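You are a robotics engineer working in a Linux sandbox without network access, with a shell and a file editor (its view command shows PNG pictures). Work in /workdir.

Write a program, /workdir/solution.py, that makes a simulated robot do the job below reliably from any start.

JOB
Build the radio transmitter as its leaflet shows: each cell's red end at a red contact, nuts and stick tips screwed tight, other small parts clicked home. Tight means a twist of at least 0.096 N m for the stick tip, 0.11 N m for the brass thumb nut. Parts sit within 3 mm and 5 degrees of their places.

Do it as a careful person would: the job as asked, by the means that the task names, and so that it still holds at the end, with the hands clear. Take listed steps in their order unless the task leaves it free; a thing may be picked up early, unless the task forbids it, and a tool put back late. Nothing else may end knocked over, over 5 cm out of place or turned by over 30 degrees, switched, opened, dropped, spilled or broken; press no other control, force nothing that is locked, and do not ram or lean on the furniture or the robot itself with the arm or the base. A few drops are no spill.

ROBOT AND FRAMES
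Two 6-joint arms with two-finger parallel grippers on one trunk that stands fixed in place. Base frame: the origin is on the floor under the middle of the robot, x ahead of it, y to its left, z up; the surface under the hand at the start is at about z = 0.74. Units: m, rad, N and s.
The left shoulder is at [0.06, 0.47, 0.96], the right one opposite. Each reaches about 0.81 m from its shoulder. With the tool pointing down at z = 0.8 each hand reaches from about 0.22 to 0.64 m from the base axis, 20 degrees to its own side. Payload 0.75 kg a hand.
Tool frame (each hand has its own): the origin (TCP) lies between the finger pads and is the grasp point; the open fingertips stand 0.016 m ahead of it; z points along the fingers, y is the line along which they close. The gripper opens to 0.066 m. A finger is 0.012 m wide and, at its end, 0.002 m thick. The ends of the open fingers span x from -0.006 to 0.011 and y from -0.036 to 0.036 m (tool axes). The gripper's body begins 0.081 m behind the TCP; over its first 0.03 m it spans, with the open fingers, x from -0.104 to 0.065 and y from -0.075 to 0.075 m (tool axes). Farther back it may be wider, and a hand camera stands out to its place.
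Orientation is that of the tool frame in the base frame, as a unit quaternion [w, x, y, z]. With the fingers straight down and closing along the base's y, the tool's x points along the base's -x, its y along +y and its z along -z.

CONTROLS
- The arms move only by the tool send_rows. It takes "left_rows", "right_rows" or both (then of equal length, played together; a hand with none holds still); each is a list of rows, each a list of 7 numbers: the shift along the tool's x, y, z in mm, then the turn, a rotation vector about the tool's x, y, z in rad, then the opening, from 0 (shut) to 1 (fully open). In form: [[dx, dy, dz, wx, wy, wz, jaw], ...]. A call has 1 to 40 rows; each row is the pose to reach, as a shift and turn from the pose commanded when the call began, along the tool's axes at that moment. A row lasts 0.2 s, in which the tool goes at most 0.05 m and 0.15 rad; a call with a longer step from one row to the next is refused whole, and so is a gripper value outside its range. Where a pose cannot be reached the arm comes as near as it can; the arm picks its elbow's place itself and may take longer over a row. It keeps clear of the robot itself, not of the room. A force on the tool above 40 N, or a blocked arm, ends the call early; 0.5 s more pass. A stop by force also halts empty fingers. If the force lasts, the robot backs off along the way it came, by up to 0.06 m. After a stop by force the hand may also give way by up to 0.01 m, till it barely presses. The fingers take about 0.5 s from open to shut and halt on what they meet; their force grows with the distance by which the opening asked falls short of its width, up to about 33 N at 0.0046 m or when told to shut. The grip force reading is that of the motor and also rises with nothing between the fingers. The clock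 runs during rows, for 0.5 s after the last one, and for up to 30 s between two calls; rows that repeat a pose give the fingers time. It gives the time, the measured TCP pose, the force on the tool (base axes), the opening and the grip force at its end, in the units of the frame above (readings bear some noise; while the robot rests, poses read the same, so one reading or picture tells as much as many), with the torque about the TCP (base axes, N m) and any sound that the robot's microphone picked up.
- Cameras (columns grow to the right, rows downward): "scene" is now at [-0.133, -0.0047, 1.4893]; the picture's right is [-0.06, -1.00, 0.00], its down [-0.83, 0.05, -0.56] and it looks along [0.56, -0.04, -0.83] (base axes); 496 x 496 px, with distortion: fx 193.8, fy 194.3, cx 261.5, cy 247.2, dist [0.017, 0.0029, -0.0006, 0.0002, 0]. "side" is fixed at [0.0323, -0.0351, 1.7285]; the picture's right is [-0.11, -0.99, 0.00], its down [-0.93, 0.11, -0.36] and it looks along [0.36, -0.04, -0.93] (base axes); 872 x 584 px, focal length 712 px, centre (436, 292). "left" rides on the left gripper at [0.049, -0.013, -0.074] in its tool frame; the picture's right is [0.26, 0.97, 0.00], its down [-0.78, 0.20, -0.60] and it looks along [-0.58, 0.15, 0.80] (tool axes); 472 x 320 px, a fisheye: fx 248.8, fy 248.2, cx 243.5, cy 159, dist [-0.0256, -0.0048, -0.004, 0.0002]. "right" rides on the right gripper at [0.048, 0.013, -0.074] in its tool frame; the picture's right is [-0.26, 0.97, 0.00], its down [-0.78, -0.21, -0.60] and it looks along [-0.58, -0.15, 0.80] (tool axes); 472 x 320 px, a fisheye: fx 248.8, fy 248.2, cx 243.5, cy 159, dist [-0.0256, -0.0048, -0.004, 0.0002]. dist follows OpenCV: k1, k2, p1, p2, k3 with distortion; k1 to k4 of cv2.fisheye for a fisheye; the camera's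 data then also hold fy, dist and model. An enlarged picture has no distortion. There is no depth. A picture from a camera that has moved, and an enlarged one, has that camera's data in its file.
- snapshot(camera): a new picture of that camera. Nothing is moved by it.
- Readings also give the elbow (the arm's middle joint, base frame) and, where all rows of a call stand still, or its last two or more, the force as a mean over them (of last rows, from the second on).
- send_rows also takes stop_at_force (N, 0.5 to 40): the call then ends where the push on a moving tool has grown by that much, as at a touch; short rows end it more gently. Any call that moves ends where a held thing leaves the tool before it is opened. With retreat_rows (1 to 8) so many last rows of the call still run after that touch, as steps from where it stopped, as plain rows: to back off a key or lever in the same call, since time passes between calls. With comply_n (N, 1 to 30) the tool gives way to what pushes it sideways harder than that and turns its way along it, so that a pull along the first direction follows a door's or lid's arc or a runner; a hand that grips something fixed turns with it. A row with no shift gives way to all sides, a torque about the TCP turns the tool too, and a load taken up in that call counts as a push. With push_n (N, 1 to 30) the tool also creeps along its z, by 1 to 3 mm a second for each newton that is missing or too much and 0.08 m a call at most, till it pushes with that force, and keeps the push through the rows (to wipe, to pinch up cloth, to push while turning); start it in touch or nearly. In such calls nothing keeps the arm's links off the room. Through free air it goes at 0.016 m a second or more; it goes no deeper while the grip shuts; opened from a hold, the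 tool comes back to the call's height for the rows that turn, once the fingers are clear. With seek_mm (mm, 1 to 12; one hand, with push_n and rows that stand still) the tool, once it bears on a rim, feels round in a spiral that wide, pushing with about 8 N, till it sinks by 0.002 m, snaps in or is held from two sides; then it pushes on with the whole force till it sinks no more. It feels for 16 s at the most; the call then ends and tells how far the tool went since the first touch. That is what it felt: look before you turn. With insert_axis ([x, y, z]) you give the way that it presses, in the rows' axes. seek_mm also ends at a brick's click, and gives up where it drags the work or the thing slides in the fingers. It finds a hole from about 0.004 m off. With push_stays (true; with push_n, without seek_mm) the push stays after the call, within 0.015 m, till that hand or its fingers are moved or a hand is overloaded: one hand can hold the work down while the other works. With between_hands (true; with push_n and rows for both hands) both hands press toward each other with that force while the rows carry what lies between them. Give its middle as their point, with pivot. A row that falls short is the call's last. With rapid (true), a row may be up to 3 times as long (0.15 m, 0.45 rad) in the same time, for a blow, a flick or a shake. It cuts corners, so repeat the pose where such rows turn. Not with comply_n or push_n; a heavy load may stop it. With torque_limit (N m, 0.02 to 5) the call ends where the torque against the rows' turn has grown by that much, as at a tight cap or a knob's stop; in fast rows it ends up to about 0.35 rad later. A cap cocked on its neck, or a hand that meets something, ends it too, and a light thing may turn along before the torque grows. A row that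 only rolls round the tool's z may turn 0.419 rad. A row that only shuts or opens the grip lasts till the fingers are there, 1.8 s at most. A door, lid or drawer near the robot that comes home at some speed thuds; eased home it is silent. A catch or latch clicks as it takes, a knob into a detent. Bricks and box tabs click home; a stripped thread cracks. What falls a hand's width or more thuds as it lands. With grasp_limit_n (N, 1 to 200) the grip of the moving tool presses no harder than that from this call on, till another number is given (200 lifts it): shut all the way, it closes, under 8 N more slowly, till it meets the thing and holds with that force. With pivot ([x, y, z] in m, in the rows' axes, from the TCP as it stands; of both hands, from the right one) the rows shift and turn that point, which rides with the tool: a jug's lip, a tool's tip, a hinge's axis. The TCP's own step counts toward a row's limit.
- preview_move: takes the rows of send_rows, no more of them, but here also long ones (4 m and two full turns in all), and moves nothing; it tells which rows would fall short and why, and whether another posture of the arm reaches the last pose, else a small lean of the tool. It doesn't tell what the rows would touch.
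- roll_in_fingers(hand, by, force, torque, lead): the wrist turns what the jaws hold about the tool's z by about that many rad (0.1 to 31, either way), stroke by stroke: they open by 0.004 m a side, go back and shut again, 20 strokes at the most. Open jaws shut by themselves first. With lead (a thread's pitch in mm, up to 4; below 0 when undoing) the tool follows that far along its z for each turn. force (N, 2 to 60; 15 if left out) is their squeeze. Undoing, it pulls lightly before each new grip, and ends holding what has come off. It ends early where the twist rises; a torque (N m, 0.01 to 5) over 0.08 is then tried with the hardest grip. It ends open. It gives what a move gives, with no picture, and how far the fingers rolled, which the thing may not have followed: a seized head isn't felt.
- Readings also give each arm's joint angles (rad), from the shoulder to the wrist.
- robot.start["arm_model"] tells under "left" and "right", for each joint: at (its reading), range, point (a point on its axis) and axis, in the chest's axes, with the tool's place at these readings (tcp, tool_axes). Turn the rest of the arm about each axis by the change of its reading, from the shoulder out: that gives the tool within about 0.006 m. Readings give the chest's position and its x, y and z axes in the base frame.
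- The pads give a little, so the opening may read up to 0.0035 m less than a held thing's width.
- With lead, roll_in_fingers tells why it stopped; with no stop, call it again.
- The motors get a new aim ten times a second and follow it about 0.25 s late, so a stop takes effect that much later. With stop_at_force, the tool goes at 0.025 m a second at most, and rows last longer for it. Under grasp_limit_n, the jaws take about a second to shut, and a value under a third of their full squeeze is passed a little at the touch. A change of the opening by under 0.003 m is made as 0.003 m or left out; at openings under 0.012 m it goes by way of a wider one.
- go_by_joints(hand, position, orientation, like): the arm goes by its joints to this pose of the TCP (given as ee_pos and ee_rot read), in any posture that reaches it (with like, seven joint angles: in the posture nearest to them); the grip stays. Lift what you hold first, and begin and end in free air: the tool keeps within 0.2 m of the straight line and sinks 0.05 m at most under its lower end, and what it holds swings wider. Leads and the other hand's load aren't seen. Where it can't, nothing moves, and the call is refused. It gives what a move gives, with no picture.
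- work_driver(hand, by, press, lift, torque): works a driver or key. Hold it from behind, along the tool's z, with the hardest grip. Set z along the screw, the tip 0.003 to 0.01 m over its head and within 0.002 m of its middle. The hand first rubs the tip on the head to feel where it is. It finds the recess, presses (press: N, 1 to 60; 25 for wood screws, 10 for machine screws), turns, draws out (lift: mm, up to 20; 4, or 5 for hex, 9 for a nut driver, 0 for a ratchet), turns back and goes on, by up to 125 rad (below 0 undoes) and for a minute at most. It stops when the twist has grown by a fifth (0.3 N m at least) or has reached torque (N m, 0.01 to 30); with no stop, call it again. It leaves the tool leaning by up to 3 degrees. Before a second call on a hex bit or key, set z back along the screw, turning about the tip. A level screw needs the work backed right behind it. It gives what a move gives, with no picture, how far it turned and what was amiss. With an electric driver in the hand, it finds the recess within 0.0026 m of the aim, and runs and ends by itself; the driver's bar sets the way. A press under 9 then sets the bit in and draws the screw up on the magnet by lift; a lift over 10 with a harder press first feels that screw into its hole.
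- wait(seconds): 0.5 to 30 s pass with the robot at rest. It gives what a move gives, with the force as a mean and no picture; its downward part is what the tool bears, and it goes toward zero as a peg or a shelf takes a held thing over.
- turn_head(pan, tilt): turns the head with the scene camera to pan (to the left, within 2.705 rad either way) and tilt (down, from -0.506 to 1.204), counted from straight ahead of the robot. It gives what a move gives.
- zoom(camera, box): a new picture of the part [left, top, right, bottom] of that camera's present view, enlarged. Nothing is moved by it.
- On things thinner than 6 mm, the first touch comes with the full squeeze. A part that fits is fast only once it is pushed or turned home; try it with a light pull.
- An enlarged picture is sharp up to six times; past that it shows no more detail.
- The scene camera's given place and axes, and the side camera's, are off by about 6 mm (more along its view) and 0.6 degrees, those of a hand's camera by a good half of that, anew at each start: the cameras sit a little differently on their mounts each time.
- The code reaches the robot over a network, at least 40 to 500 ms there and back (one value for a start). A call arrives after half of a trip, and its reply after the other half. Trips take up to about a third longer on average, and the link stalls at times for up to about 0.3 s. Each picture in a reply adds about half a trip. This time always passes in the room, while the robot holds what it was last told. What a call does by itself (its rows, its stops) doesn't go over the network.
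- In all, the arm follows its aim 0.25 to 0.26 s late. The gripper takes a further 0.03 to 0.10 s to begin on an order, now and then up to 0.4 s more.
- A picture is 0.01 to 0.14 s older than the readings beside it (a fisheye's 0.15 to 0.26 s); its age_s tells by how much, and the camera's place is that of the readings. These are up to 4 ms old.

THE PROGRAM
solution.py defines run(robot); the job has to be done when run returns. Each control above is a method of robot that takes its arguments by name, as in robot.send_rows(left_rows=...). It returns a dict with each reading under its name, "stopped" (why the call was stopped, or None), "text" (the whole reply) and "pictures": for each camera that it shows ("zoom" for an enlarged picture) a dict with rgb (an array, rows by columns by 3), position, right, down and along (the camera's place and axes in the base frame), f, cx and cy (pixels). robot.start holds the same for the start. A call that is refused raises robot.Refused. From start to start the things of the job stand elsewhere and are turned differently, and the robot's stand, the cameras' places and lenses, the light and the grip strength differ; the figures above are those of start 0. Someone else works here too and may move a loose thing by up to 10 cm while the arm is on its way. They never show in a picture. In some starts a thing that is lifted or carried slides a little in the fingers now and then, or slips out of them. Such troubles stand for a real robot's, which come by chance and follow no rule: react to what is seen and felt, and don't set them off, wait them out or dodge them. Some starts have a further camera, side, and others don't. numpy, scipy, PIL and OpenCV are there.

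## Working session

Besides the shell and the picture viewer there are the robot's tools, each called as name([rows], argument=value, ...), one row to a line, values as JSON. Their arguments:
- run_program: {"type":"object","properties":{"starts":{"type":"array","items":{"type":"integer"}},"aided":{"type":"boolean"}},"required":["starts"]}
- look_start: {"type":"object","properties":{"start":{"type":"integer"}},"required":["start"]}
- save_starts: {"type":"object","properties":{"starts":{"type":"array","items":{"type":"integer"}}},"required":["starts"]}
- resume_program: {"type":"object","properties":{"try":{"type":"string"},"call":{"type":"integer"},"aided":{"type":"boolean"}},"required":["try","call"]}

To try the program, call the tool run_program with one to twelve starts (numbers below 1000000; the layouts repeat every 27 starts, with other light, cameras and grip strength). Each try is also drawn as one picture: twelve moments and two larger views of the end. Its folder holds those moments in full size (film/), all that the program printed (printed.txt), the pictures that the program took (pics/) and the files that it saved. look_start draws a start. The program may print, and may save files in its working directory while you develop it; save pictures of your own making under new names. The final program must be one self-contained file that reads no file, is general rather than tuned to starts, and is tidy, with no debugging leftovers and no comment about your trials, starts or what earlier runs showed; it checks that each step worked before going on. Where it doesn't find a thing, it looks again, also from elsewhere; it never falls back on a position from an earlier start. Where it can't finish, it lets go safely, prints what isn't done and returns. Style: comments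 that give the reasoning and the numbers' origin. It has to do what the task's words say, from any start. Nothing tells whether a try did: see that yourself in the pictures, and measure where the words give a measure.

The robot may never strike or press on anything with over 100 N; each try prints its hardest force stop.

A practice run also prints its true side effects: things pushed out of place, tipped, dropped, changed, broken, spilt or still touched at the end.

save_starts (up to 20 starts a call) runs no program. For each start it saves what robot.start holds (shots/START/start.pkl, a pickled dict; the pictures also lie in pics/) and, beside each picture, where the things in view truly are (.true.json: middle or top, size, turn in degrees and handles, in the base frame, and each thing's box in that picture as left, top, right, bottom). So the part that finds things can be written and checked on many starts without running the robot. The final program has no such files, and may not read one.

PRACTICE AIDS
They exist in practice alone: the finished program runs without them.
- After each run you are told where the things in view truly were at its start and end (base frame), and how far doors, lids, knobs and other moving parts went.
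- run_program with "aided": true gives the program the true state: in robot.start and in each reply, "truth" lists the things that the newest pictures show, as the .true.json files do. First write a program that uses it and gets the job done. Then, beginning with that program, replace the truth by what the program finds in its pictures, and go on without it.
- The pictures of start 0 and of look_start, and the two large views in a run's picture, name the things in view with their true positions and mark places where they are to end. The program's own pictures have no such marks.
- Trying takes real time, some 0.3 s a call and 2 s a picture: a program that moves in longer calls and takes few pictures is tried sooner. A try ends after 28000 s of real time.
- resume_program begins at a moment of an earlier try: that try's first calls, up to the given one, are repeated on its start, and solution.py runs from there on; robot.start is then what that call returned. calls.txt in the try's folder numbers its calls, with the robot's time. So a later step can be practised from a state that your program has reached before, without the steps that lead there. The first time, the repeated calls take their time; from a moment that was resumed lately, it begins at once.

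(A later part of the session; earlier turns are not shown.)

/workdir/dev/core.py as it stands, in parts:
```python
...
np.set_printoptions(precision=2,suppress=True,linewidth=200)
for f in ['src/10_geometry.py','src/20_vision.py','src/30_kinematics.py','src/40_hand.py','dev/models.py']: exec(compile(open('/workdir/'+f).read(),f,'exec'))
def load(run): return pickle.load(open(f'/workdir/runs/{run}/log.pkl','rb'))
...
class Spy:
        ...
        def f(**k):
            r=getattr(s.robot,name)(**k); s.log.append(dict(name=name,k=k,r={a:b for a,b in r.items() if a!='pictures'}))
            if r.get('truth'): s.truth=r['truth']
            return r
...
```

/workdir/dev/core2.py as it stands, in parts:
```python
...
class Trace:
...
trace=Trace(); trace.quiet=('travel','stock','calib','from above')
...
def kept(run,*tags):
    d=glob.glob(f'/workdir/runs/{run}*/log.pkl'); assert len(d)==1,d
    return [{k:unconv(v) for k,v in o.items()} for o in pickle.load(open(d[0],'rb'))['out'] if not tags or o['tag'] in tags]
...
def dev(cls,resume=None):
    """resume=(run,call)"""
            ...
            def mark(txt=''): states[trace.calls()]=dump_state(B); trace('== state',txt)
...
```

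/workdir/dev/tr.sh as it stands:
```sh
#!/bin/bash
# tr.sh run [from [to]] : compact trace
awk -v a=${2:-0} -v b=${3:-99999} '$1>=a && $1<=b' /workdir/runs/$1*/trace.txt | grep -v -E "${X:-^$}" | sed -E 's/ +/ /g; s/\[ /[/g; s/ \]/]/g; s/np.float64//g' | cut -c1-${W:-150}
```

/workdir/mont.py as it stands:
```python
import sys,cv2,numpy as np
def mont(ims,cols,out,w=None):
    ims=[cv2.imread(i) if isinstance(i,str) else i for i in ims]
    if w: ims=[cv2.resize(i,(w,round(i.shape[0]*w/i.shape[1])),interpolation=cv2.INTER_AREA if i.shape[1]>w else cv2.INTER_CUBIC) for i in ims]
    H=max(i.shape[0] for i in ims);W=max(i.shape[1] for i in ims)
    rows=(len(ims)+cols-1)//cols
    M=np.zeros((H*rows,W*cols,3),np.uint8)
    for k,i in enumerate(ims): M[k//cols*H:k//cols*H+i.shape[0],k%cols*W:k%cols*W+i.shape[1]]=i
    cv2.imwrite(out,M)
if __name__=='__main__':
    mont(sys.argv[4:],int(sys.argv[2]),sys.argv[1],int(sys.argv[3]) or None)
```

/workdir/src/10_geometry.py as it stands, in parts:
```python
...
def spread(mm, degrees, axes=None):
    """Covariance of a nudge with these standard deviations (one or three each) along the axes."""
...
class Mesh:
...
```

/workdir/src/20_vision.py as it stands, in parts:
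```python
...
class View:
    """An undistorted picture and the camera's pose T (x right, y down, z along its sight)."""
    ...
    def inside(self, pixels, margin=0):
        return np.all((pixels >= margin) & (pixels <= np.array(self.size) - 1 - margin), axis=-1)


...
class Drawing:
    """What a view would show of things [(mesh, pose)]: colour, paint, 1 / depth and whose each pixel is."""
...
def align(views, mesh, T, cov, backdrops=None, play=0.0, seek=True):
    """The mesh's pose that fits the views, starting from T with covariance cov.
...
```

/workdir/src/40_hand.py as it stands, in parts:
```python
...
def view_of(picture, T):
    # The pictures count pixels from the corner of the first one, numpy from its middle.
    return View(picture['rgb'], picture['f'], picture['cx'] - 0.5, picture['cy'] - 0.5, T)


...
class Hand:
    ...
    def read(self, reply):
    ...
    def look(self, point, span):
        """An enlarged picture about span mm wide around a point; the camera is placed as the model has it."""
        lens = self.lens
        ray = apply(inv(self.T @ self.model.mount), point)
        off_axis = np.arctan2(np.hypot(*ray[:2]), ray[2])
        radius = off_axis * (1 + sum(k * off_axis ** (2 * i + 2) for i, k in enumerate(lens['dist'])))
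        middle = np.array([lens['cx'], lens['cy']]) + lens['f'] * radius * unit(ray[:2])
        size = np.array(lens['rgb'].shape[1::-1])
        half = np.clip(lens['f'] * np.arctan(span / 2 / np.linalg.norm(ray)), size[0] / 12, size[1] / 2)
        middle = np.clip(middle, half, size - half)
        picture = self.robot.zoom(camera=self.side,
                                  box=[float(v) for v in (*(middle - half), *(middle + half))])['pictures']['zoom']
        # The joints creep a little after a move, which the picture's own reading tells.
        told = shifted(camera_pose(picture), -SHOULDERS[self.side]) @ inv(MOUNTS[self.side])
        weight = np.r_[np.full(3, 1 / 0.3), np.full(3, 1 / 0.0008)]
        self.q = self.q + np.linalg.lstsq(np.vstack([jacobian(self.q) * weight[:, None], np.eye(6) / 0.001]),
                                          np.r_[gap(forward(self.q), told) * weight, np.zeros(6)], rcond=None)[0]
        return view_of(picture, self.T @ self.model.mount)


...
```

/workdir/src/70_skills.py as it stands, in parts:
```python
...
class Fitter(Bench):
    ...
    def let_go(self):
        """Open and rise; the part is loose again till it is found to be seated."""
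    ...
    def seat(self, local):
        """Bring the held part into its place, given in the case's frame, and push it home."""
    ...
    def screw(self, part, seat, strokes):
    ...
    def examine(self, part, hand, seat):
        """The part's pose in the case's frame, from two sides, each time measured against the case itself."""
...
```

View /tmp/m.png

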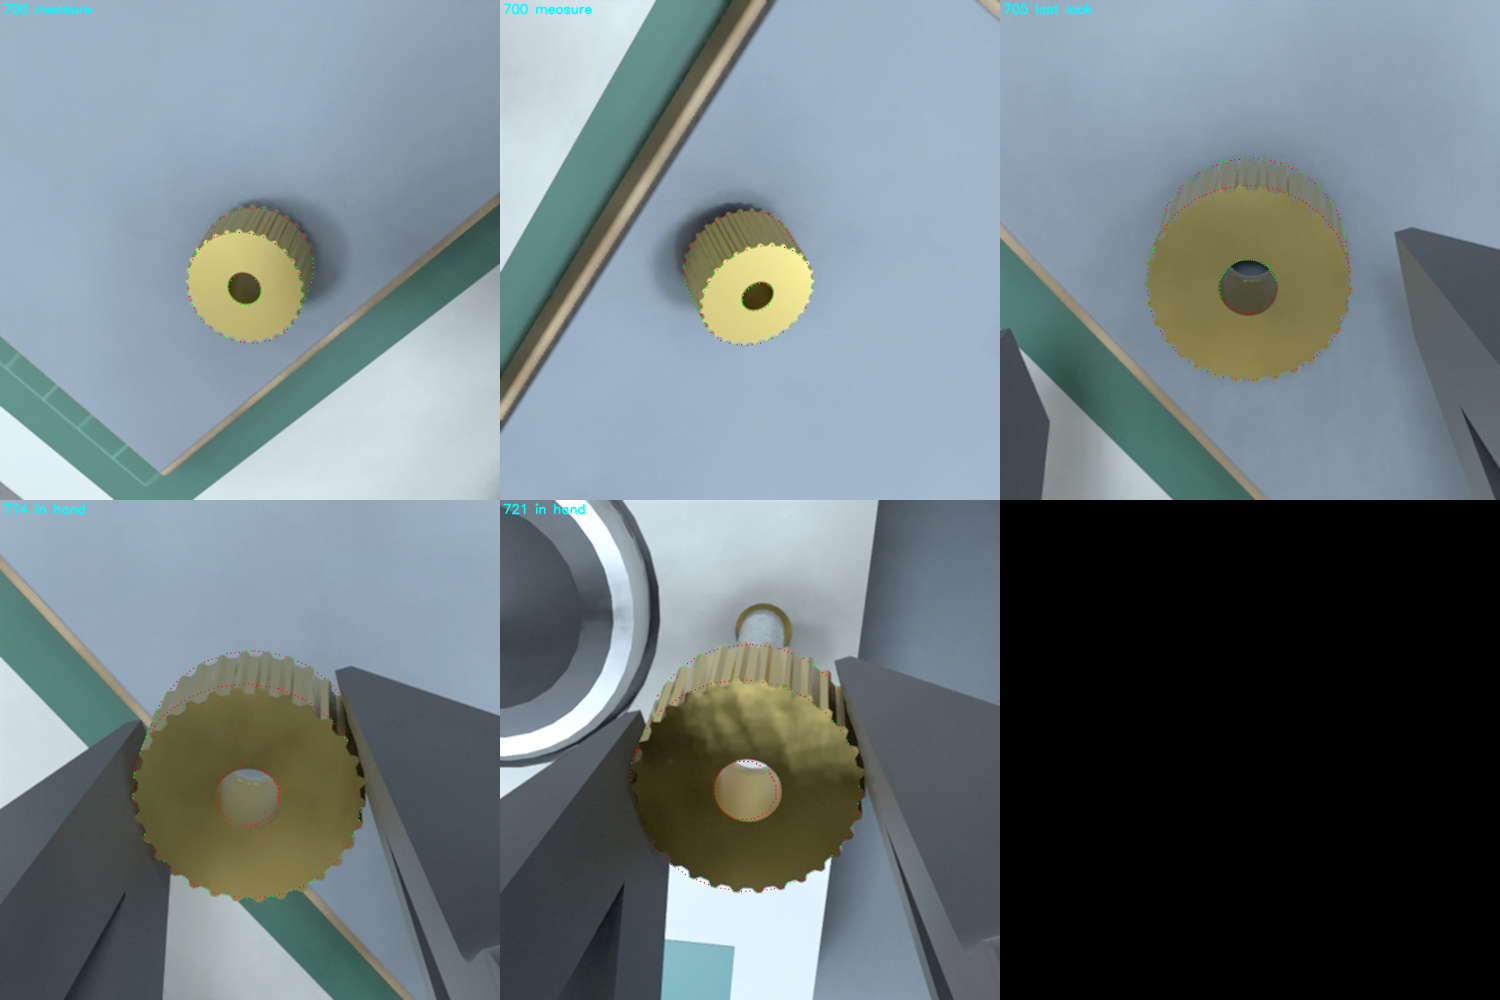

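```bash
cd /workdir && sed -n 1,273p src/20_vision.py
```

```text
# ----------------------------------------------------------------------------------------------
# Seeing: draw the shapes as a camera would see them, then move them till their edges lie on the
# picture's edges.
# ----------------------------------------------------------------------------------------------

class View:
    """An undistorted picture and the camera's pose T (x right, y down, z along its sight)."""

    def __init__(self, rgb, f, cx, cy, T):
        self.rgb, self.f, self.centre, self.T = rgb, f, np.array([cx, cy]), T
        self.size = rgb.shape[1::-1]
        self.smooth = cv2.GaussianBlur(rgb.astype(np.float32), (0, 0), 0.7)

    def project(self, points):
        c = apply(inv(self.T), points)
        return self.f * c[..., :2] / np.maximum(c[..., 2:], 1e-3) + self.centre

    def ray(self, pixel):
        return self.T[:3, :3] @ unit(np.r_[(np.asarray(pixel) - self.centre) / self.f, 1])

    def on_level(self, pixel, z):
        d = self.ray(pixel)
        return self.T[:3, 3] + d * (z - self.T[2, 3]) / d[2]

    def inside(self, pixels, margin=0):
        return np.all((pixels >= margin) & (pixels <= np.array(self.size) - 1 - margin), axis=-1)


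def tone(rgb):
    """Brightness on a scale where a step is a ratio, so edges of black plastic count as well."""
    return np.log(np.asarray(rgb, np.float32) + 25)


def clip_near(points, near=4.0):
    kept = []
    for a, b in zip(points, np.roll(points, -1, 0)):
        if a[2] >= near:
            kept.append(a)
        if (a[2] >= near) != (b[2] >= near):
            kept.append(a + (b - a) * (near - a[2]) / (b[2] - a[2]))
    return np.array(kept)


class Drawing:
    """What a view would show of things [(mesh, pose)]: colour, paint, 1 / depth and whose each pixel is."""

    def __init__(self, view, things, over=None):
        W, H = view.size
        if over is None:
            self.rgb = np.full((H, W, 3), 193, np.float32)
            self.nearness, self.paint = np.zeros((H, W), np.float32), np.full((H, W), PAINT['table'], np.uint8)
        else:
            self.rgb, self.nearness, self.paint = over.rgb.copy(), over.nearness.copy(), over.paint.copy()
        self.owner = np.full((H, W), -1, np.int16)
        xs = ((np.arange(W) - view.centre[0]) / view.f).astype(np.float32)
        ys = ((np.arange(H) - view.centre[1]) / view.f).astype(np.float32)
        for number, (mesh, T) in enumerate(things):
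            M = inv(view.T) @ T
            normals = mesh.normals @ M[:3, :3].T
            levels = mesh.levels + normals @ M[:3, 3]
            points = apply(M, mesh.points)
            pixels = view.f * points[:, :2] / np.maximum(points[:, 2:], 4.0) + view.centre
            starts = mesh.first[:-1]
            low, high = np.minimum.reduceat(pixels, starts), np.maximum.reduceat(pixels, starts)
            cut = np.minimum.reduceat(points[:, 2], starts) < 4.0
            shown = (levels < -1e-6) & (np.maximum.reduceat(points[:, 2], starts) > 4.0)
            shown &= cut | np.all((high >= 0) & (low < view.size), 1)
            # The room is lit from above: upright faces come out about half as bright as level ones.
            shade = 0.58 + 0.42 * np.clip(mesh.normals @ T[2, :3], -0.3, 1)
            for k in np.flatnonzero(shown):
                corners = pixels[mesh.first[k]:mesh.first[k + 1]]
                if cut[k]:
                    clipped = clip_near(points[mesh.first[k]:mesh.first[k + 1]])
                    corners = view.f * clipped[:, :2] / clipped[:, 2:] + view.centre
                x0, y0 = np.maximum(corners.min(0), 0).astype(int)
                x1, y1 = np.minimum(corners.max(0) + 2, view.size).astype(int)
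                if x1 <= x0 or y1 <= y0:
                    continue
                mask = np.zeros((y1 - y0, x1 - x0), np.uint8)
                cv2.fillConvexPoly(mask, np.round((corners - (x0, y0)) * 16).astype(np.int32), 1, shift=4)
                a, b, c = (normals[k] / levels[k]).astype(np.float32)
                near = np.minimum((a * xs[x0:x1] + c)[None] + (b * ys[y0:y1])[:, None],
                                  1 / max(points[mesh.first[k]:mesh.first[k + 1], 2].min(), 4.0))
                box = np.s_[y0:y1, x0:x1]
                mask = (mask > 0) & (near > self.nearness[box])
                np.copyto(self.nearness[box], near, where=mask)
                self.rgb[box][mask] = mesh.colours[k] * shade[k]
                self.paint[box][mask] = mesh.paints[k]
                self.owner[box][mask] = number


def sample(image, pixels):
    pixels = pixels.astype(np.float32)
    return cv2.remap(image, pixels[..., 0], pixels[..., 1], cv2.INTER_LINEAR, borderMode=cv2.BORDER_REPLICATE)


class Edges:
    """Points on the visible edges of a mesh, each with the picture's profile across its edge."""

    def __init__(self, view, mesh, T, drawing, reach, most=700):
        eye = apply(inv(T), view.T[:3, 3])
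        facing = (mesh.normals @ eye > mesh.levels)[mesh.sides]
        which = np.flatnonzero(np.where(mesh.smooth, facing.sum(1) == 1, facing.any(1)))
        depth = apply(inv(view.T) @ T, mesh.ends[which])[..., 2]
        which = which[depth.min(1) > 8]
        ends = view.project(apply(T, mesh.ends[which]))
        length = np.minimum(np.linalg.norm(ends[:, 1] - ends[:, 0], axis=1), 1500)
        # One point every 4 px along all the edges laid end to end.
        total = np.cumsum(length)
        at = np.arange(2.0, total[-1] if len(total) else 0, 4.0)
        k = np.searchsorted(total, at)
        share = 1 - (total[k] - at) / length[k]
        local = mesh.ends[which[k], 0] * (1 - share[:, None]) + mesh.ends[which[k], 1] * share[:, None]
        world = apply(T, local)
        pixels = view.project(world)
        along = (ends[k, 1] - ends[k, 0]) / np.linalg.norm(ends[k, 1] - ends[k, 0], axis=1)[:, None]
        across = along[:, ::-1] * [1, -1]
        keep = view.inside(pixels, 4)
        self.count = 0
        if keep.sum() < 3:
            return
        edge, share, local, world, pixels, along, across = (
            v[keep] for v in (which[k], share, local, world, pixels, along, across))
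        depth = apply(inv(view.T), world)[:, 2]
        # An edge shows where nothing stands before it and the drawing's colour changes across it.
        both = pixels[:, None] + np.array([-1.6, 1.6])[:, None] * across[:, None]
        column, row = np.round(both).astype(int).transpose(2, 0, 1)
        behind = 1 / np.maximum(drawing.nearness[row, column], 1e-9)
        step = np.diff(tone(drawing.rgb[row, column]), axis=1)[:, 0]
        contrast = np.linalg.norm(step, axis=1)
        slack = 1.0 + 5 * depth / view.f
        keep = (behind.min(1) > depth - 2.5 * slack) & (contrast > 0.12) & (drawing.owner[row, column] >= 0).any(1)
        keep &= behind.max(1) > depth - 0.5 * slack
        keep = np.flatnonzero(keep)
        keep = keep[np.linspace(0, len(keep) - 1, min(len(keep), most)).astype(int)]
        self.count = len(keep)
        if not self.count:
            return
        self.view, self.edge, self.share, self.local = view, edge[keep], share[keep], local[keep]
        self.pixels, self.across, self.reach = pixels[keep], across[keep], reach
        self.contrast = contrast[keep]
        offsets = np.arange(-reach - 1, reach + 2)[:, None] * self.across[:, None] + self.pixels[:, None]
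        profile = sum(sample(view.smooth, offsets + s * along[keep][:, None]) for s in (-1.3, 0, 1.3)) / 3
        slope = (profile[:, 2:] - profile[:, :-2]) / 2
        # Only a step of the expected sense counts; a fair one scores about 1, however strong.
        sense = step[keep] / self.contrast[:, None]
        self.rise = np.einsum('ntc,nc->nt', slope, sense)
        ratio = np.einsum('ntc,nc->nt', slope / (profile[:, 1:-1] + 25), sense)
        self.score = np.tanh(np.maximum(ratio, 0) / (0.03 + 0.09 * self.contrast[:, None]))

    def offsets(self, T):
        """How far the points have moved across their edges at pose T, and the rate per nudge."""
        view, world = self.view, apply(T, self.local)
        c = apply(inv(view.T), world)
        moved = np.sum((view.project(world) - self.pixels) * self.across, 1)
        rate = np.c_[self.across, -np.sum(self.across * c[:, :2], 1) / c[:, 2]] * (view.f / c[:, 2:])
        rate = rate @ view.T[:3, :3].T
        return moved, np.c_[rate, np.cross(world - T[:3, 3], rate)]

    def nearest_step(self, moved, width):
        """For each point the likeliest step within about width px of where it is, and its score."""
        rise, t = self.rise, np.arange(-self.reach + 1, self.reach)
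        peak = (rise[:, 1:-1] >= rise[:, :-2]) & (rise[:, 1:-1] > rise[:, 2:])
        merit = peak * self.score[:, 1:-1] * np.exp(-0.5 * ((t - moved[:, None]) / width) ** 2)
        k, rows = merit.argmax(1), np.arange(self.count)
        a, b, c = rise[rows, k], rise[rows, k + 1], rise[rows, k + 2]
        fine = np.clip(0.5 * (a - c) / np.minimum(a - 2 * b + c, -1e-6), -0.5, 0.5)
        return t[k] + fine, self.score[rows, k + 1] * (merit[rows, k] > 0.01)


def search(edge_sets, T, cov, rng):
    """The nudge, of those that cov allows, that puts the most edge points on steps in the pictures."""
    rates = np.vstack([e.offsets(T)[1] for e in edge_sets])
    scores = np.vstack([e.score for e in edge_sets])
    some = np.linspace(0, len(rates) - 1, min(len(rates), 260)).astype(int)
    rates, scores, reach = rates[some], scores[some], edge_sets[0].reach
    root = np.linalg.cholesky(cov + 1e-12 * np.eye(6))
    rates = (rates @ root).astype(np.float32)
    rows = np.arange(len(rates)) * (2 * reach + 1)
    # Steps in the search shrink fastest along the directions that move the picture most.
    gains, axes = np.linalg.eigh(rates.T @ rates / len(rates))
    gains = np.sqrt(np.maximum(gains, 1e-9))
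    crowd = rng.normal(size=(1500, 6)) * 1.1
    crowd[0] = 0
    for blur in (5.0, 3.5, 2.4, 1.6, 1.1, 0.8):
        if blur > 0.45 * reach:
            continue
        half = int(2.5 * blur) + 1
        bell = np.exp(-0.5 * (np.arange(-half, half + 1) / blur) ** 2)
        padded = np.pad(scores, ((0, 0), (half, half)))
        table = np.max([w * padded[:, i:i + 2 * reach + 1] for i, w in enumerate(bell)], axis=0)
        table[:, [0, -1]] = 0
        for _ in range(2):
            at = np.clip(np.round(crowd.astype(np.float32) @ rates.T).astype(np.int32) + reach, 0, 2 * reach)
            merit = table.ravel()[at + rows].mean(1) - 0.004 * np.sum(crowd ** 2, 1)
            best = crowd[np.argsort(-merit)[:40]]
            steps = rng.normal(size=(40, 14, 6)) * np.minimum(0.6 * blur / gains, 0.6) @ axes.T
            crowd = np.vstack([best, (best[:, None] + steps).reshape(-1, 6)])
    return root @ crowd[0]


@dataclass
class Fit:
    T: np.ndarray
    cov: np.ndarray
    match: float        # share of the edge points that lie on a step in the picture
    count: int


def align(views, mesh, T, cov, backdrops=None, play=0.0, seek=True):
    """The mesh's pose that fits the views, starting from T with covariance cov.

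    backdrops holds, for each view, a Drawing of everything else, which may hide parts of the mesh.
    Each camera may be about play mm off its given place.
    """
    backdrops = backdrops or [None] * len(views)
    start, prior, rng = T, np.linalg.inv(cov + 1e-12 * np.eye(6)), np.random.default_rng(0)
    slips, play = np.zeros((len(views), 3)), max(play, 1e-3)

    def edges(reach):
        found = [Edges(v, mesh, shifted(T, s), Drawing(v, [(mesh, shifted(T, s))], b), reach)
                 for v, b, s in zip(views, backdrops, slips)]
        return {k: e for k, e in enumerate(found) if e.count}

    sets = edges(7)
    if seek and sets:
        rates = np.vstack([e.offsets(T)[1] for e in sets.values()])
        doubt = np.sqrt(np.percentile(np.sum(rates @ (cov + spread(play, 0)) * rates, 1), 80))
        T = nudged(T, search(list(edges(int(np.clip(3 * doubt, 6, 60))).values()), T, cov, rng))
        if play > 0.1 and len(views) > 1:
            for k, e in edges(int(np.clip(3 * play * np.abs(rates[:, :3]).max(), 6, 30))).items():
                slips[k] = search([e], T, spread(play, 0), rng)[:3]
        sets = edges(7)
    for widths in ((2.5, 1.8, 1.3, 1.0), (1.5, 1.0, 0.8, 0.8)):
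        count = sum(e.count for e in sets.values())
        if count < 8:
            return Fit(start, cov, 0.0, 0)
        for width in widths:
            information = np.eye(6 + slips.size) / play ** 2
            information[:6, :6] = prior
            pull, hits = np.r_[prior @ gap(T, start), -slips.ravel() / play ** 2], 0
            for k, e in sets.items():
                moved, rate = e.offsets(shifted(T, slips[k]))
                rate = np.c_[rate, np.kron(np.eye(len(views))[k], rate[:, :3])]
                found, score = e.nearest_step(moved, width)
                weight = score / (1 + ((found - moved) / (0.7 * width)) ** 2) ** 2
                # Neighbouring points err together (blur, bevels), so each counts as 1.5 px of noise.
                information += rate.T * weight @ rate / 1.5 ** 2
                pull += rate.T @ (weight * (found - moved)) / 1.5 ** 2
                hits += np.sum((score > 0.35) & (np.abs(found - moved) < 1.3))
            after = np.linalg.inv(information)
            step = after @ pull
            T, slips = nudged(T, step[:6]), slips + step[6:].reshape(-1, 3)
        if widths[0] > 2:
            sets = edges(7)
    return Fit(T, after[:6, :6], hits / count, count)


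def mosaic(views, middle, size):
    """One view from several that were taken from the same place, looking at a point."""
    eye = views[0].T[:3, 3]
    along = unit(middle - eye)
    right = unit(np.cross(along, EZ))
    whole = View(np.zeros((size[1], size[0], 3), np.uint8), max(v.f for v in views), (size[0] - 1) / 2, (size[1] - 1) / 2,
                 pose(eye, np.c_[right, np.cross(along, right), along]))
    rays = np.dstack([*np.meshgrid(*((np.arange(n) - c) / whole.f for n, c in zip(size, whole.centre))), np.ones(size[::-1])])
    rgb, best = np.zeros(whole.rgb.shape), np.zeros(size[::-1])
    for view in views:
        pixels = view.project(apply(whole.T, 1000 * rays))
        inset = np.minimum(pixels, np.array(view.size) - 1 - pixels).min(2)
        rgb[inset > best], best = sample(view.rgb, pixels)[inset > best], np.maximum(inset, best)
    rgb[best == 0] = PAINTS['table']
    return View(rgb.astype(np.uint8), whole.f, *whole.centre, whole.T)
```

```bash
cd /workdir && cat > /tmp/r.py <<'E'
exec(open('/workdir/dev/core2.py').read())
K=[k for k in kept('035') if k['call'] in (705,714,721)]
def shrink(v,k):
    size=np.round(np.array(v.size)*k).astype(int); k=size[0]/v.size[0]
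    return View(cv2.resize(v.rgb,tuple(size),interpolation=cv2.INTER_AREA),v.f*k,*((v.centre+0.5)*k-0.5),v.T)
for k in K:
    v=k['shots'][0]; sc=v.f/np.linalg.norm(v.T[:3,3]-k['T'][:3,3]); print(k['call'],v.size,sc)
    for r in (9.9,9.7):
      m=Mesh([rod(6.4, 0, 3, 'gold'), rod(r, 3, 13, 'gold'), rod(2.8, 13, 13.05, 'bore', sides=12),rod(3.8, -0.05, 0, 'bore', sides=12)])
      for t in (20,6,4.5,3.5):
        w=shrink(v,min(1,t/sc)); f=align([w],m,k['T'],spread([.8,.8,.5],1.5),[Drawing(w,k['things'])])
        g=gap(k['T'],f.T); print('  ',r,t,'%.2f'%f.match,f.count,g[:3],g[3:]/DEG)
E
python3 /tmp/r.py
```

```text
705 (472, 472) 8.707564803372792
   9.9 20 0.39 275 [-0.31 -0.01 -0.09] [0.28 0.32 0.06]
   9.9 6 0.59 188 [-0.22  0.04  0.04] [ 0.21 -0.02 -0.03]
   9.9 4.5 0.75 140 [-0.22  0.01  0.01] [ 0.15 -0.02  0.04]
   9.9 3.5 0.82 110 [-0.18 -0.04  0.01] [ 0.01 -0.17  0.01]
   9.7 20 0.39 273 [-0.13 -0.04 -0.01] [-0.06 -0.36 -0.04]
   9.7 6 0.50 188 [-0.12 -0.03  0.08] [-0.08 -0.46  0.02]
   9.7 4.5 0.66 140 [-0.11 -0.03  0.06] [-0.04 -0.36 -0.01]
   9.7 3.5 0.76 109 [-0.16 -0.01  0.12] [-0.   -0.19 -0.07]
714 (472, 472) 9.77323472756155
   9.9 20 0.26 270 [ 0.75 -0.4   0.26] [ 0.14 -1.17  0.03]
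   9.9 6 0.33 159 [ 0.74 -0.69 -0.01] [ 0.46  0.22 -0.02]
   9.9 4.5 0.41 122 [ 0.75 -0.49  0.1 ] [ 0.3   0.12 -0.01]
   9.9 3.5 0.49 96 [ 0.78 -0.49  0.08] [0.1  0.3  0.01]
   9.7 20 0.29 271 [ 0.93 -0.6  -0.1 ] [0.38 0.28 0.02]
   9.7 6 0.34 166 [ 0.82 -0.54  0.13] [ 0.3   0.38 -0.02]
   9.7 4.5 0.43 124 [ 0.75 -0.53  0.2 ] [0.07 0.52 0.02]
   9.7 3.5 0.54 95 [ 0.73 -0.47  0.27] [ 0.16  0.51 -0.01]
721 (472, 472) 9.794604092824676
   9.9 20 0.30 273 [-0.29  0.18 -0.29] [ 0.   -1.03 -0.35]
   9.9 6 0.36 163 [-0.34  0.11 -0.1 ] [-0.15 -0.41 -0.04]
   9.9 4.5 0.41 123 [-0.32  0.09 -0.02] [-0.08 -0.47  0.  ]
   9.9 3.5 0.48 96 [-0.24  0.06 -0.  ] [-0.18 -0.42 -0.03]
   9.7 20 0.23 286 [-0.05  0.03  0.28] [-0.24 -0.56 -0.17]
   9.7 6 0.34 167 [-0.23 -0.05  0.06] [-0.15 -0.25  0.09]
   9.7 4.5 0.39 124 [-0.22 -0.05  0.02] [-0.04 -0.38 -0.03]
   9.7 3.5 0.47 96 [-0.25 -0.01  0.09] [ 0.05 -0.34 -0.01]
```

```bash
cd /workdir && python3 - <<'E'
p='src/20_vision.py'; s=open(p).read()
s=s.replace("""        ratio = np.einsum('ntc,nc->nt', slope / (profile[:, 1:-1] + 25), sense)
""","""        ratio = np.einsum('ntc,nc->nt', slope / (profile[:, 1:-1] + 25), sense)
        # Bright brass mirrors the room, so either of two of its faces may be the lighter one.
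        shiny = np.isin(drawing.paint[row[keep], column[keep]], [PAINT['gold'], PAINT['bore']]).all(1)
        self.rise[shiny], ratio[shiny] = np.abs(self.rise[shiny]), np.abs(ratio[shiny])
""")
s=s.replace("""    def inside(self, pixels, margin=0):
        return np.all((pixels >= margin) & (pixels <= np.array(self.size) - 1 - margin), axis=-1)
""","""    def inside(self, pixels, margin=0):
        return np.all((pixels >= margin) & (pixels <= np.array(self.size) - 1 - margin), axis=-1)

    def shrunk(self, share):
        size = np.round(np.array(self.size) * share).astype(int)
        share = size[0] / self.size[0]
        return View(cv2.resize(self.rgb, tuple(size), interpolation=cv2.INTER_AREA), self.f * share,
                    *((self.centre + 0.5) * share - 0.5), self.T)
""")
open(p,'w').write(s)
p='src/40_hand.py'; s=open(p).read()
s=s.replace("""        return view_of(picture, self.T @ self.model.mount)
""","""        # More than about 5 px to the mm shows only the knurls and bevels that the shapes leave out.
        return view_of(picture, self.T @ self.model.mount).shrunk(min(5 * np.linalg.norm(ray) / picture['f'], 1))
""")
open(p,'w').write(s)
E
sed -i 's/for r in (9.9,9.7)/for r in (9.9,)/; s/(20,6,4.5,3.5)/(6,5,4)/' /tmp/r.py; python3 /tmp/r.py; cat dev/t_measure.py | head -40
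```

```text
705 (472, 472) 8.707564803372792
   9.9 6 0.60 187 [-0.24  0.01  0.03] [ 0.18 -0.02 -0.02]
   9.9 5 0.72 159 [-0.23  0.01  0.03] [ 0.06  0.03 -0.06]
   9.9 4 0.81 125 [-0.18 -0.02  0.04] [ 0.03 -0.16 -0.04]
714 (472, 472) 9.77323472756155
   9.9 6 0.58 162 [ 0.76 -0.38  0.1 ] [ 0.38  0.   -0.05]
   9.9 5 0.64 137 [ 0.72 -0.46  0.11] [ 0.1   0.18 -0.04]
   9.9 4 0.78 110 [ 0.81 -0.49  0.08] [-0.03  0.12 -0.07]
721 (472, 472) 9.794604092824676
   9.9 6 0.52 167 [-0.2   0.08  0.06] [ 0.68 -0.25 -0.01]
   9.9 5 0.67 138 [-0.23 -0.04  0.09] [ 0.52 -0.02  0.03]
   9.9 4 0.74 110 [-0.17 -0.1   0.09] [ 0.37 -0.17  0.  ]
exec(open('/workdir/dev/core2.py').read())
trace.quiet=('stock','sharpened')
names=sys.argv[2].split(','); ims=[]
for run in sys.argv[3:]:
    for k in kept(run,'measure'):
        kind=KINDS[k['kind']]
        if names!=['all'] and not any(n in kind.name for n in names): continue
        c=[(np.linalg.norm(np.array(t['centre'])*1000-k['o']-apply(k['T'],kind.middle)),i) for i,t in enumerate(k['truth']) if TRUTH.get(t['name']) is kind]
        if not c or min(c)[0]>14: continue
        t=k['truth'][min(c)[1]]
        shots=[Shot(v,Drawing(v,k['things'])) for v in k['shots'][:2]]; t0=time.time()
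        score,T=pose_from(kind,shots,terrain_of(k['things'][:2]),k['T'])
        d=apply(T,kind.middle)-(np.array(t['centre'])*1000-k['o'])
        print(len(ims),run[9:],kind.name,'%.2f'%score,d.round(1),'tilt %d/%d'%(np.arccos(T[2,2])/DEG,t['tilt']),'%.1fs'%(time.time()-t0))
        ims.append(np.hstack([cv2.resize(overlay(s.view,[(kind.mesh,T)],s.backdrop,scale=1)[n:-n,n:-n],(190,190),interpolation=cv2.INTER_AREA) for s in shots for n in [int(s.view.size[0]*(0.25 if kind.radius<16 else 0.1))]]))
        cv2.putText(ims[-1],str(len(ims)-1),(3,14),0,0.5,(255,255,0),2)
mont(ims,4,sys.argv[1])
```

```bash
cd /workdir && cat > solution.py <<'E'
exec(open('/workdir/dev/core2.py').read())
@dev(Job,resume=('035_start1',714))
def run(B):
    hand=B.hold.hand; seat=NUT.seats[1]
    B.seat(seat); part=B.let_go(); B.examine(part,hand,seat); trace.mark('nut on')
    B.screw(part,seat,7)
    trace.mark('end')
E
```

```text
(no output)
```

resume_program(try="035_start1", call=714)

```text
start 1: the program ran to its end; ended at 1572 s after 255 calls; force stops 0; side effects: none; picture: runs/036_start1/film.png
truly, at the start (base frame, m): stick unit middle [0.595, -0.07, 0.776], turned -98.0 degrees; stick unit middle [0.592, -0.288, 0.776], turned -64.0 degrees; transmitter cover middle [0.51, 0.185, 0.773], turned 0.0 degrees; lithium cell middle [0.286, 0.205, 0.757], turned 4.0 degrees; stick tip middle [0.32, -0.17, 0.758], turned -90.0 degrees; trim knob middle [0.594, -0.137, 0.756], turned -74.0 degrees; brass thumb nut middle [0.34, -0.299, 0.754], turned -76.0 degrees; lithium cell middle [0.331, 0.087, 0.757], turned -3.0 degrees; stick tip middle [0.431, -0.189, 0.755], turned 29.0 degrees; trim knob middle [0.571, -0.22, 0.756], turned -157.0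 degrees; brass thumb nut middle [0.475, -0.287, 0.754], turned -162.0 degrees; display module middle [0.357, -0.219, 0.757], turned 34.0 degrees; radio module middle [0.513, -0.147, 0.76], turned 124.0 degrees; transmitter aerial middle [0.435, -0.275, 0.794], turned -90.0 degrees; folded club t-shirt middle [0.43, -0.468, 0.771], turned -89.0 degrees; folded club t-shirt middle [0.438, -0.463, 0.75], turned -91.0 degrees
truly, at the end (base frame, m): stick unit middle [0.491, -0.079, 0.782], turned -51.0 degrees; stick unit middle [0.571, -0.013, 0.782], turned -51.0 degrees; transmitter cover middle [0.527, -0.041, 0.779], turned -141.0 degrees; lithium cell middle [0.468, -0.033, 0.766], turned -141.0 degrees; stick tip middle [0.32, -0.17, 0.758], turned -90.0 degrees; trim knob middle [0.594, -0.137, 0.756], turned -74.0 degrees; brass thumb nut middle [0.466, -0.099, 0.794], turned 67.0 degrees; lithium cell middle [0.531, 0.019, 0.766], turned -141.0 degrees; stick tip middle [0.43, -0.188, 0.754], turned 119.0 degrees; trim knob middle [0.571, -0.22, 0.756], turned -157.0 degrees; brass thumb nut middle [0.475, -0.287, 0.754], turned -162.0 degrees; display module middle [0.52, -0.032, 0.774], turned -141.0 degrees; radio module middle [0.554, -0.074, 0.776], turned 39.0 degrees; transmitter aerial middle [0.435, -0.275, 0.794], turned -90.0 degrees; transmitter case middle [0.527, -0.041, 0.773], turned -141.0 degrees; grey project board middle [0.455, -0.02, 0.75], turned -90.0 degrees
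calls 969 real 265 s
```

```bash
cd /workdir && X="== state|settled" W=110 dev/tr.sh 036 714 850
```

```text
 721 in hand thumb nut 0.69 0.66 131 [-0.33 -0.07 0.02] [0.14 -0.48 -0.02]
 722 case 0.89 708 [0.55 0.55 -0.04] [0.16 -0.03 0.15]
 730 sink [0.07 0.33 11.02] [-0.19 0.06 -0.05] [0.3 0.1 0.4] 18.30
 731 sink [-0.69 -0.13 7.48] [-0.27 0.45 -0.08] [-2.2 -2.3 1.1] 18.30
 732 sink [-0.61 -0.28 4.91] [-0.37 0.62 -0.15] [-3.2 -1.7 1.6] 18.30
 733 sink [-0.22 -0.04 4.79] [-0.42 0.7 -0.1] [-4.3 -4.4 5.8] 18.30
 734 turn 4 -0.02 0.05 [-0.78 -0.3 -0.1] [-4.6 -4.3 4.5] 18.30
 735 turn 4 -0.00 0.00 [-0.64 -0.36 -0.1] [-5.9 -5. 6.9] 18.30
 736 turn 4 0.06 0.07 [-0.52 -0.51 -0.4] [-5.3 -3.8 4.4] 18.30
 737 turn 2 -0.05 0.04 [-0.63 -0.64 -0.36] [-4.1 -4. 3.6] 18.30
 747 case 0.80 1400 [-1.09 -0.86 -0.17] [-0.05 0.16 -0.45]
 752 case 0.68 1400 [0.5 -0.16 0.32] [-0.02 -0.08 -0.18]
 752 examined thumb nut [0.76, 0.77] 315 [0.37 0.11 4.61] [-0.11 0.38 0.]
 752 stroke 0.55 right [0. 0. -1.] 43
 758 last look thumb nut 0.62 152 0.60 [0.5 0.21 0.08] [-0.41 0.68 -0.54]
 764 turn 4 -0.00 0.08 [0.79 -0.51 0.29] [3.8 2.2 2.4] 18.30
 765 turn 4 0.01 0.06 [0.31 -0.82 0.33] [0.9 0.6 4.] 18.30
 766 turn 4 -0.01 0.03 [-0.39 -0.92 0.23] [-1.3 -0.6 -0.2] 18.30
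 767 turn 4 0.00 0.05 [0.2 -0.51 0.06] [-5. -5.3 -1.1] 18.30
 768 turn 4 0.04 0.05 [-0.91 -0.67 0.62] [-3.3 -2.5 -3.8] 18.30
 769 turn 4 -0.00 0.07 [-0.98 0.14 0.25] [3.5 4.3 2.8] 18.30
 770 turn 4 -0.00 0.09 [-1.24 0.24 0.24] [3. 4.5 -1.1] 18.30
 771 turn 4 -0.02 0.07 [-1.27 0.56 0.32] [3.8 3.2 -0.5] 18.30
 772 turn 4 0.01 0.06 [-0.9 0.63 0.12] [5. 4.1 -0.7] 18.30
 773 turn 4 -0.01 0.03 [-1.44 0.04 -0.36] [6.3 5.3 -0.5] 18.30
 774 turn 2 0.03 0.09 [-1.41 -0.07 -0.11] [0.7 1.5 1.6] 18.30
 781 case 0.89 534 [-0.27 -1.38 0.22] [0.03 -0.04 -1.01]
 782 height [6.47 -83.55 43.46]
 794 turn 4 0.01 0.08 [-0.28 -0.31 -0.24] [-2.4 -2.8 -0.8] 18.30
 795 turn 4 0.03 0.11 [-0.5 0.03 -0.37] [-4.1 -3.7 1.2] 18.30
 796 turn 4 0.03 0.07 [-0.83 -0.06 -0.59] [-2.8 -1.2 -0.1] 18.30
 797 turn 4 0.04 0.12 [-0.74 -0.41 -0.51] [-4.8 -4.5 -2.4] 18.30
 798 turn 4 0.03 0.02 [-0.56 -0.43 -0.67] [2.6 2.6 1.9] 18.30
 799 turn 4 0.00 0.05 [-0.83 -0.63 -0.87] [4.1 3.3 0.5] 18.30
 800 turn 4 0.05 0.08 [-0.59 -0.69 -0.63] [1.3 1.9 -2.7] 18.30
 801 turn 4 0.01 0.09 [-0.34 -0.91 -0.92] [3.8 2.6 -2.5] 18.30
 802 turn 4 0.04 0.13 [-0.08 -1.14 -0.99] [3.8 4. -2.5] 18.30
 803 turn 4 -0.01 0.07 [-0.35 -0.86 -0.85] [2.8 3.3 -1.4] 18.30
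 804 turn 2 -0.01 0.08 [-0.03 -1.22 -0.89] [2.1 1.5 -1.7] 18.30
 811 case 0.88 570 [-0.03 -0.61 0.23] [0.06 -0.06 -0.11]
 812 height [6.53 -83.55 43.]
 824 turn 4 0.03 0.04 [-0.32 0.05 -0.59] [-3.9 -2.9 -1.4] 18.30
 825 turn 4 0.03 0.02 [-1.04 -0.17 -0.85] [0.4 0. 1.8] 18.30
 826 turn 4 0.04 0.05 [-1.6 -0.07 -0.62] [-4.1 -2.9 -1.2] 18.30
 827 turn 4 0.00 0.09 [-0.79 -0.31 -0.49] [-5.3 -4.7 -3.2] 18.30
 828 turn 4 0.02 0.11 [-0.01 -0.53 -0.59] [-1.3 -1.4 -2.2] 18.30
 829 turn 4 0.05 0.09 [0.22 -0.82 -0.57] [2.8 1.8 -2.4] 18.30
 830 turn 4 0.03 0.08 [-0.68 -1.12 -0.8] [5.2 4.5 -1.1] 18.30
 831 turn 4 0.04 0.10 [-0.32 -1.43 -0.81] [2.3 0.3 -3.8] 18.30
 832 turn 4 0.05 0.09 [0.1 -1.2 -0.91] [2.3 0.6 -4.1] 18.30
 833 turn 4 0.05 0.09 [-0.51 -1.35 -0.87] [-1.7 -1.5 -4.7] 18.30
 834 turn 2 0.04 0.09 [0.42 -1.1 -0.82] [5.4 4. 0.9] 18.30
 841 case 0.88 566 [0.43 -0.54 0.6] [0.1 -0.04 0.01]
 842 height [6.53 -83.66 42.06]
```

```bash
cd /workdir && X="== state|settled" W=110 dev/tr.sh 036 850 970
```

```text
 854 turn 4 0.05 0.08 [0.1 0.21 0.64] [-4. -3.2 1.1] 18.70
 855 turn 4 0.01 0.07 [0.23 0.62 0.65] [0. 0.8 8.7] 18.70
 856 turn 4 0.02 0.12 [0.46 0.34 0.47] [-0.9 0. 1.4] 18.70
 857 turn 4 0.03 0.02 [0.09 0.34 0.59] [-3.6 -3.8 -0.6] 18.30
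 858 turn 4 0.07 0.08 [0.08 0.16 0.33] [-1.2 -1.1 -1.1] 18.30
 859 turn 4 0.01 0.11 [-0.03 0.06 0.59] [-0.7 -1. -3.1] 18.30
 860 turn 4 0.03 0.07 [0.04 -0.38 0.26] [5.6 5.4 0.6] 18.30
 861 turn 4 -0.02 0.07 [-0.06 -0.53 0.26] [0.6 1.1 -2.] 18.30
 862 turn 4 0.05 0.10 [-0.27 -0.49 0.03] [3.4 2.8 -1.9] 18.30
 863 turn 4 0.00 0.09 [0.36 -0.54 0.19] [6.3 6.9 -0.1] 18.30
 864 turn 2 0.03 0.07 [0.09 -0.47 -0.22] [4.4 3.8 2.1] 18.30
 871 case 0.88 581 [0.09 -0.44 0.1] [0.07 -0.05 -0.12]
 872 height [6.48 -83.58 41.54]
 884 turn 4 0.04 0.07 [-0.53 -0.04 -1.22] [-4.3 -4.1 -1.] 18.30
 885 turn 4 0.03 0.05 [-0.65 0.23 -1.14] [-3.1 -2.8 -0.6] 18.30
 886 turn 4 0.05 0.10 [-0.71 0.3 -0.95] [-3.1 -3.4 -0.1] 18.30
 887 turn 4 -0.01 0.10 [-1.07 0.15 -0.96] [-3.8 -3.2 0.9] 18.30
 888 turn 4 0.05 0.08 [-1.11 0.24 -0.54] [-1.3 -0.9 0.1] 18.30
 889 turn 4 0.03 0.05 [-1.41 -0.34 -1.26] [1.3 -0.4 0.2] 18.30
 890 turn 4 0.02 0.13 [-0.34 -0.44 -1.41] [5.4 4.6 -0.3] 18.30
 891 turn 4 0.00 0.14 [-0.09 -0.48 -1.38] [5.1 5.1 0.6] 18.30
 892 turn 4 0.03 0.13 [-0.47 -0.5 -1.49] [2.2 1.9 -0.5] 18.30
 893 turn 4 0.05 0.09 [-0.39 -0.64 -1.51] [-0.7 0.9 -1.2] 18.30
 894 turn 2 -0.02 0.12 [-0.54 -0.36 -1.55] [2.1 3.4 -0.2] 18.30
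 901 case 0.87 605 [0.14 -0.08 0.26] [0.08 -0.06 -0.2]
 902 height [6.38 -83.72 40.73]
 914 turn 4 0.05 0.08 [-0.95 0.38 0.73] [-2.2 -3.1 0.] 18.70
 915 turn 4 0.04 0.07 [-0.51 1.13 0.47] [-3.9 -3.7 1.9] 18.70
 916 turn 4 0.05 0.08 [0.12 1.35 0.59] [-2.4 -2.1 0.9] 18.70
 917 turn 4 0.04 0.10 [0.33 1.34 0.46] [-4.4 -3.9 -1.7] 18.70
 918 turn 4 0.07 0.08 [0.54 0.53 0.69] [-4.1 -2.7 -3.6] 18.70
 919 turn 4 0.05 0.13 [1.1 0.05 0.5] [0.5 0.8 -0.9] 18.70
 920 turn 4 0.04 0.04 [0.6 -0.72 0.28] [0.8 1.1 -2.6] 18.70
 921 turn 4 0.03 0.10 [0.79 -1.13 0.34] [0.9 1.1 -3.7] 18.70
 922 turn 4 0.01 0.06 [0.16 -1.6 0.28] [-0.8 -0.2 -3.8] 18.70
 923 turn 4 0.05 0.01 [-0.06 -1.3 0.13] [2.4 0.9 -0.3] 18.70
 924 turn 2 0.04 0.06 [-0.42 -1.01 -0.13] [4.9 4.8 2.1] 18.70
 931 case 0.88 611 [0.19 -0.11 0.38] [0.07 -0.05 -0.04]
 932 height [6.31 -83.74 39.86]
 945 turn 4 0.01 0.08 [-0.39 -0.31 -0.26] [-4. -3.6 -0.8] 18.30
 946 turn 4 0.03 0.10 [-0.3 -0.33 -0.6] [-3.9 -2.7 0.7] 18.30
 947 turn 4 0.01 0.05 [-0.4 -0.32 -0.61] [-4.9 -4.5 0.5] 18.30
 948 turn 4 0.01 0.08 [-0.59 -0.24 -0.3] [-4.3 -2.7 0.] 18.30
 949 turn 4 0.03 0.12 [-0.17 -0.54 -0.53] [-1.1 0.3 -1.6] 18.30
 950 turn 4 0.06 0.11 [-0.63 -0.57 -0.65] [3.3 2.7 -1.1] 18.30
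 951 turn 4 0.26 0.31 [0.06 -0.93 -0.84] [3.4 2.4 -2.8] 18.30
 952 turn 4 0.24 0.27 [-2.64 1.83 -0.48] [1.9 0.9 -3.9] 18.70
 953 turn 4 0.27 0.32 [-3.67 1.71 -0.74] [3.3 1.5 0.2] 18.30
 954 turn 4 0.23 0.32 [-3.32 2.65 -0.96] [1.7 1.9 -0.5] 18.30
 955 turn 2 0.17 0.25 [-3.91 1.95 -0.82] [-4.5 -2.7 -0.7] 17.50
 962 case 0.19 583 [4.7 -0.65 -0.09] [0.02 0.02 0.96]
 963 height [5.98 -83.95 40.3]
```

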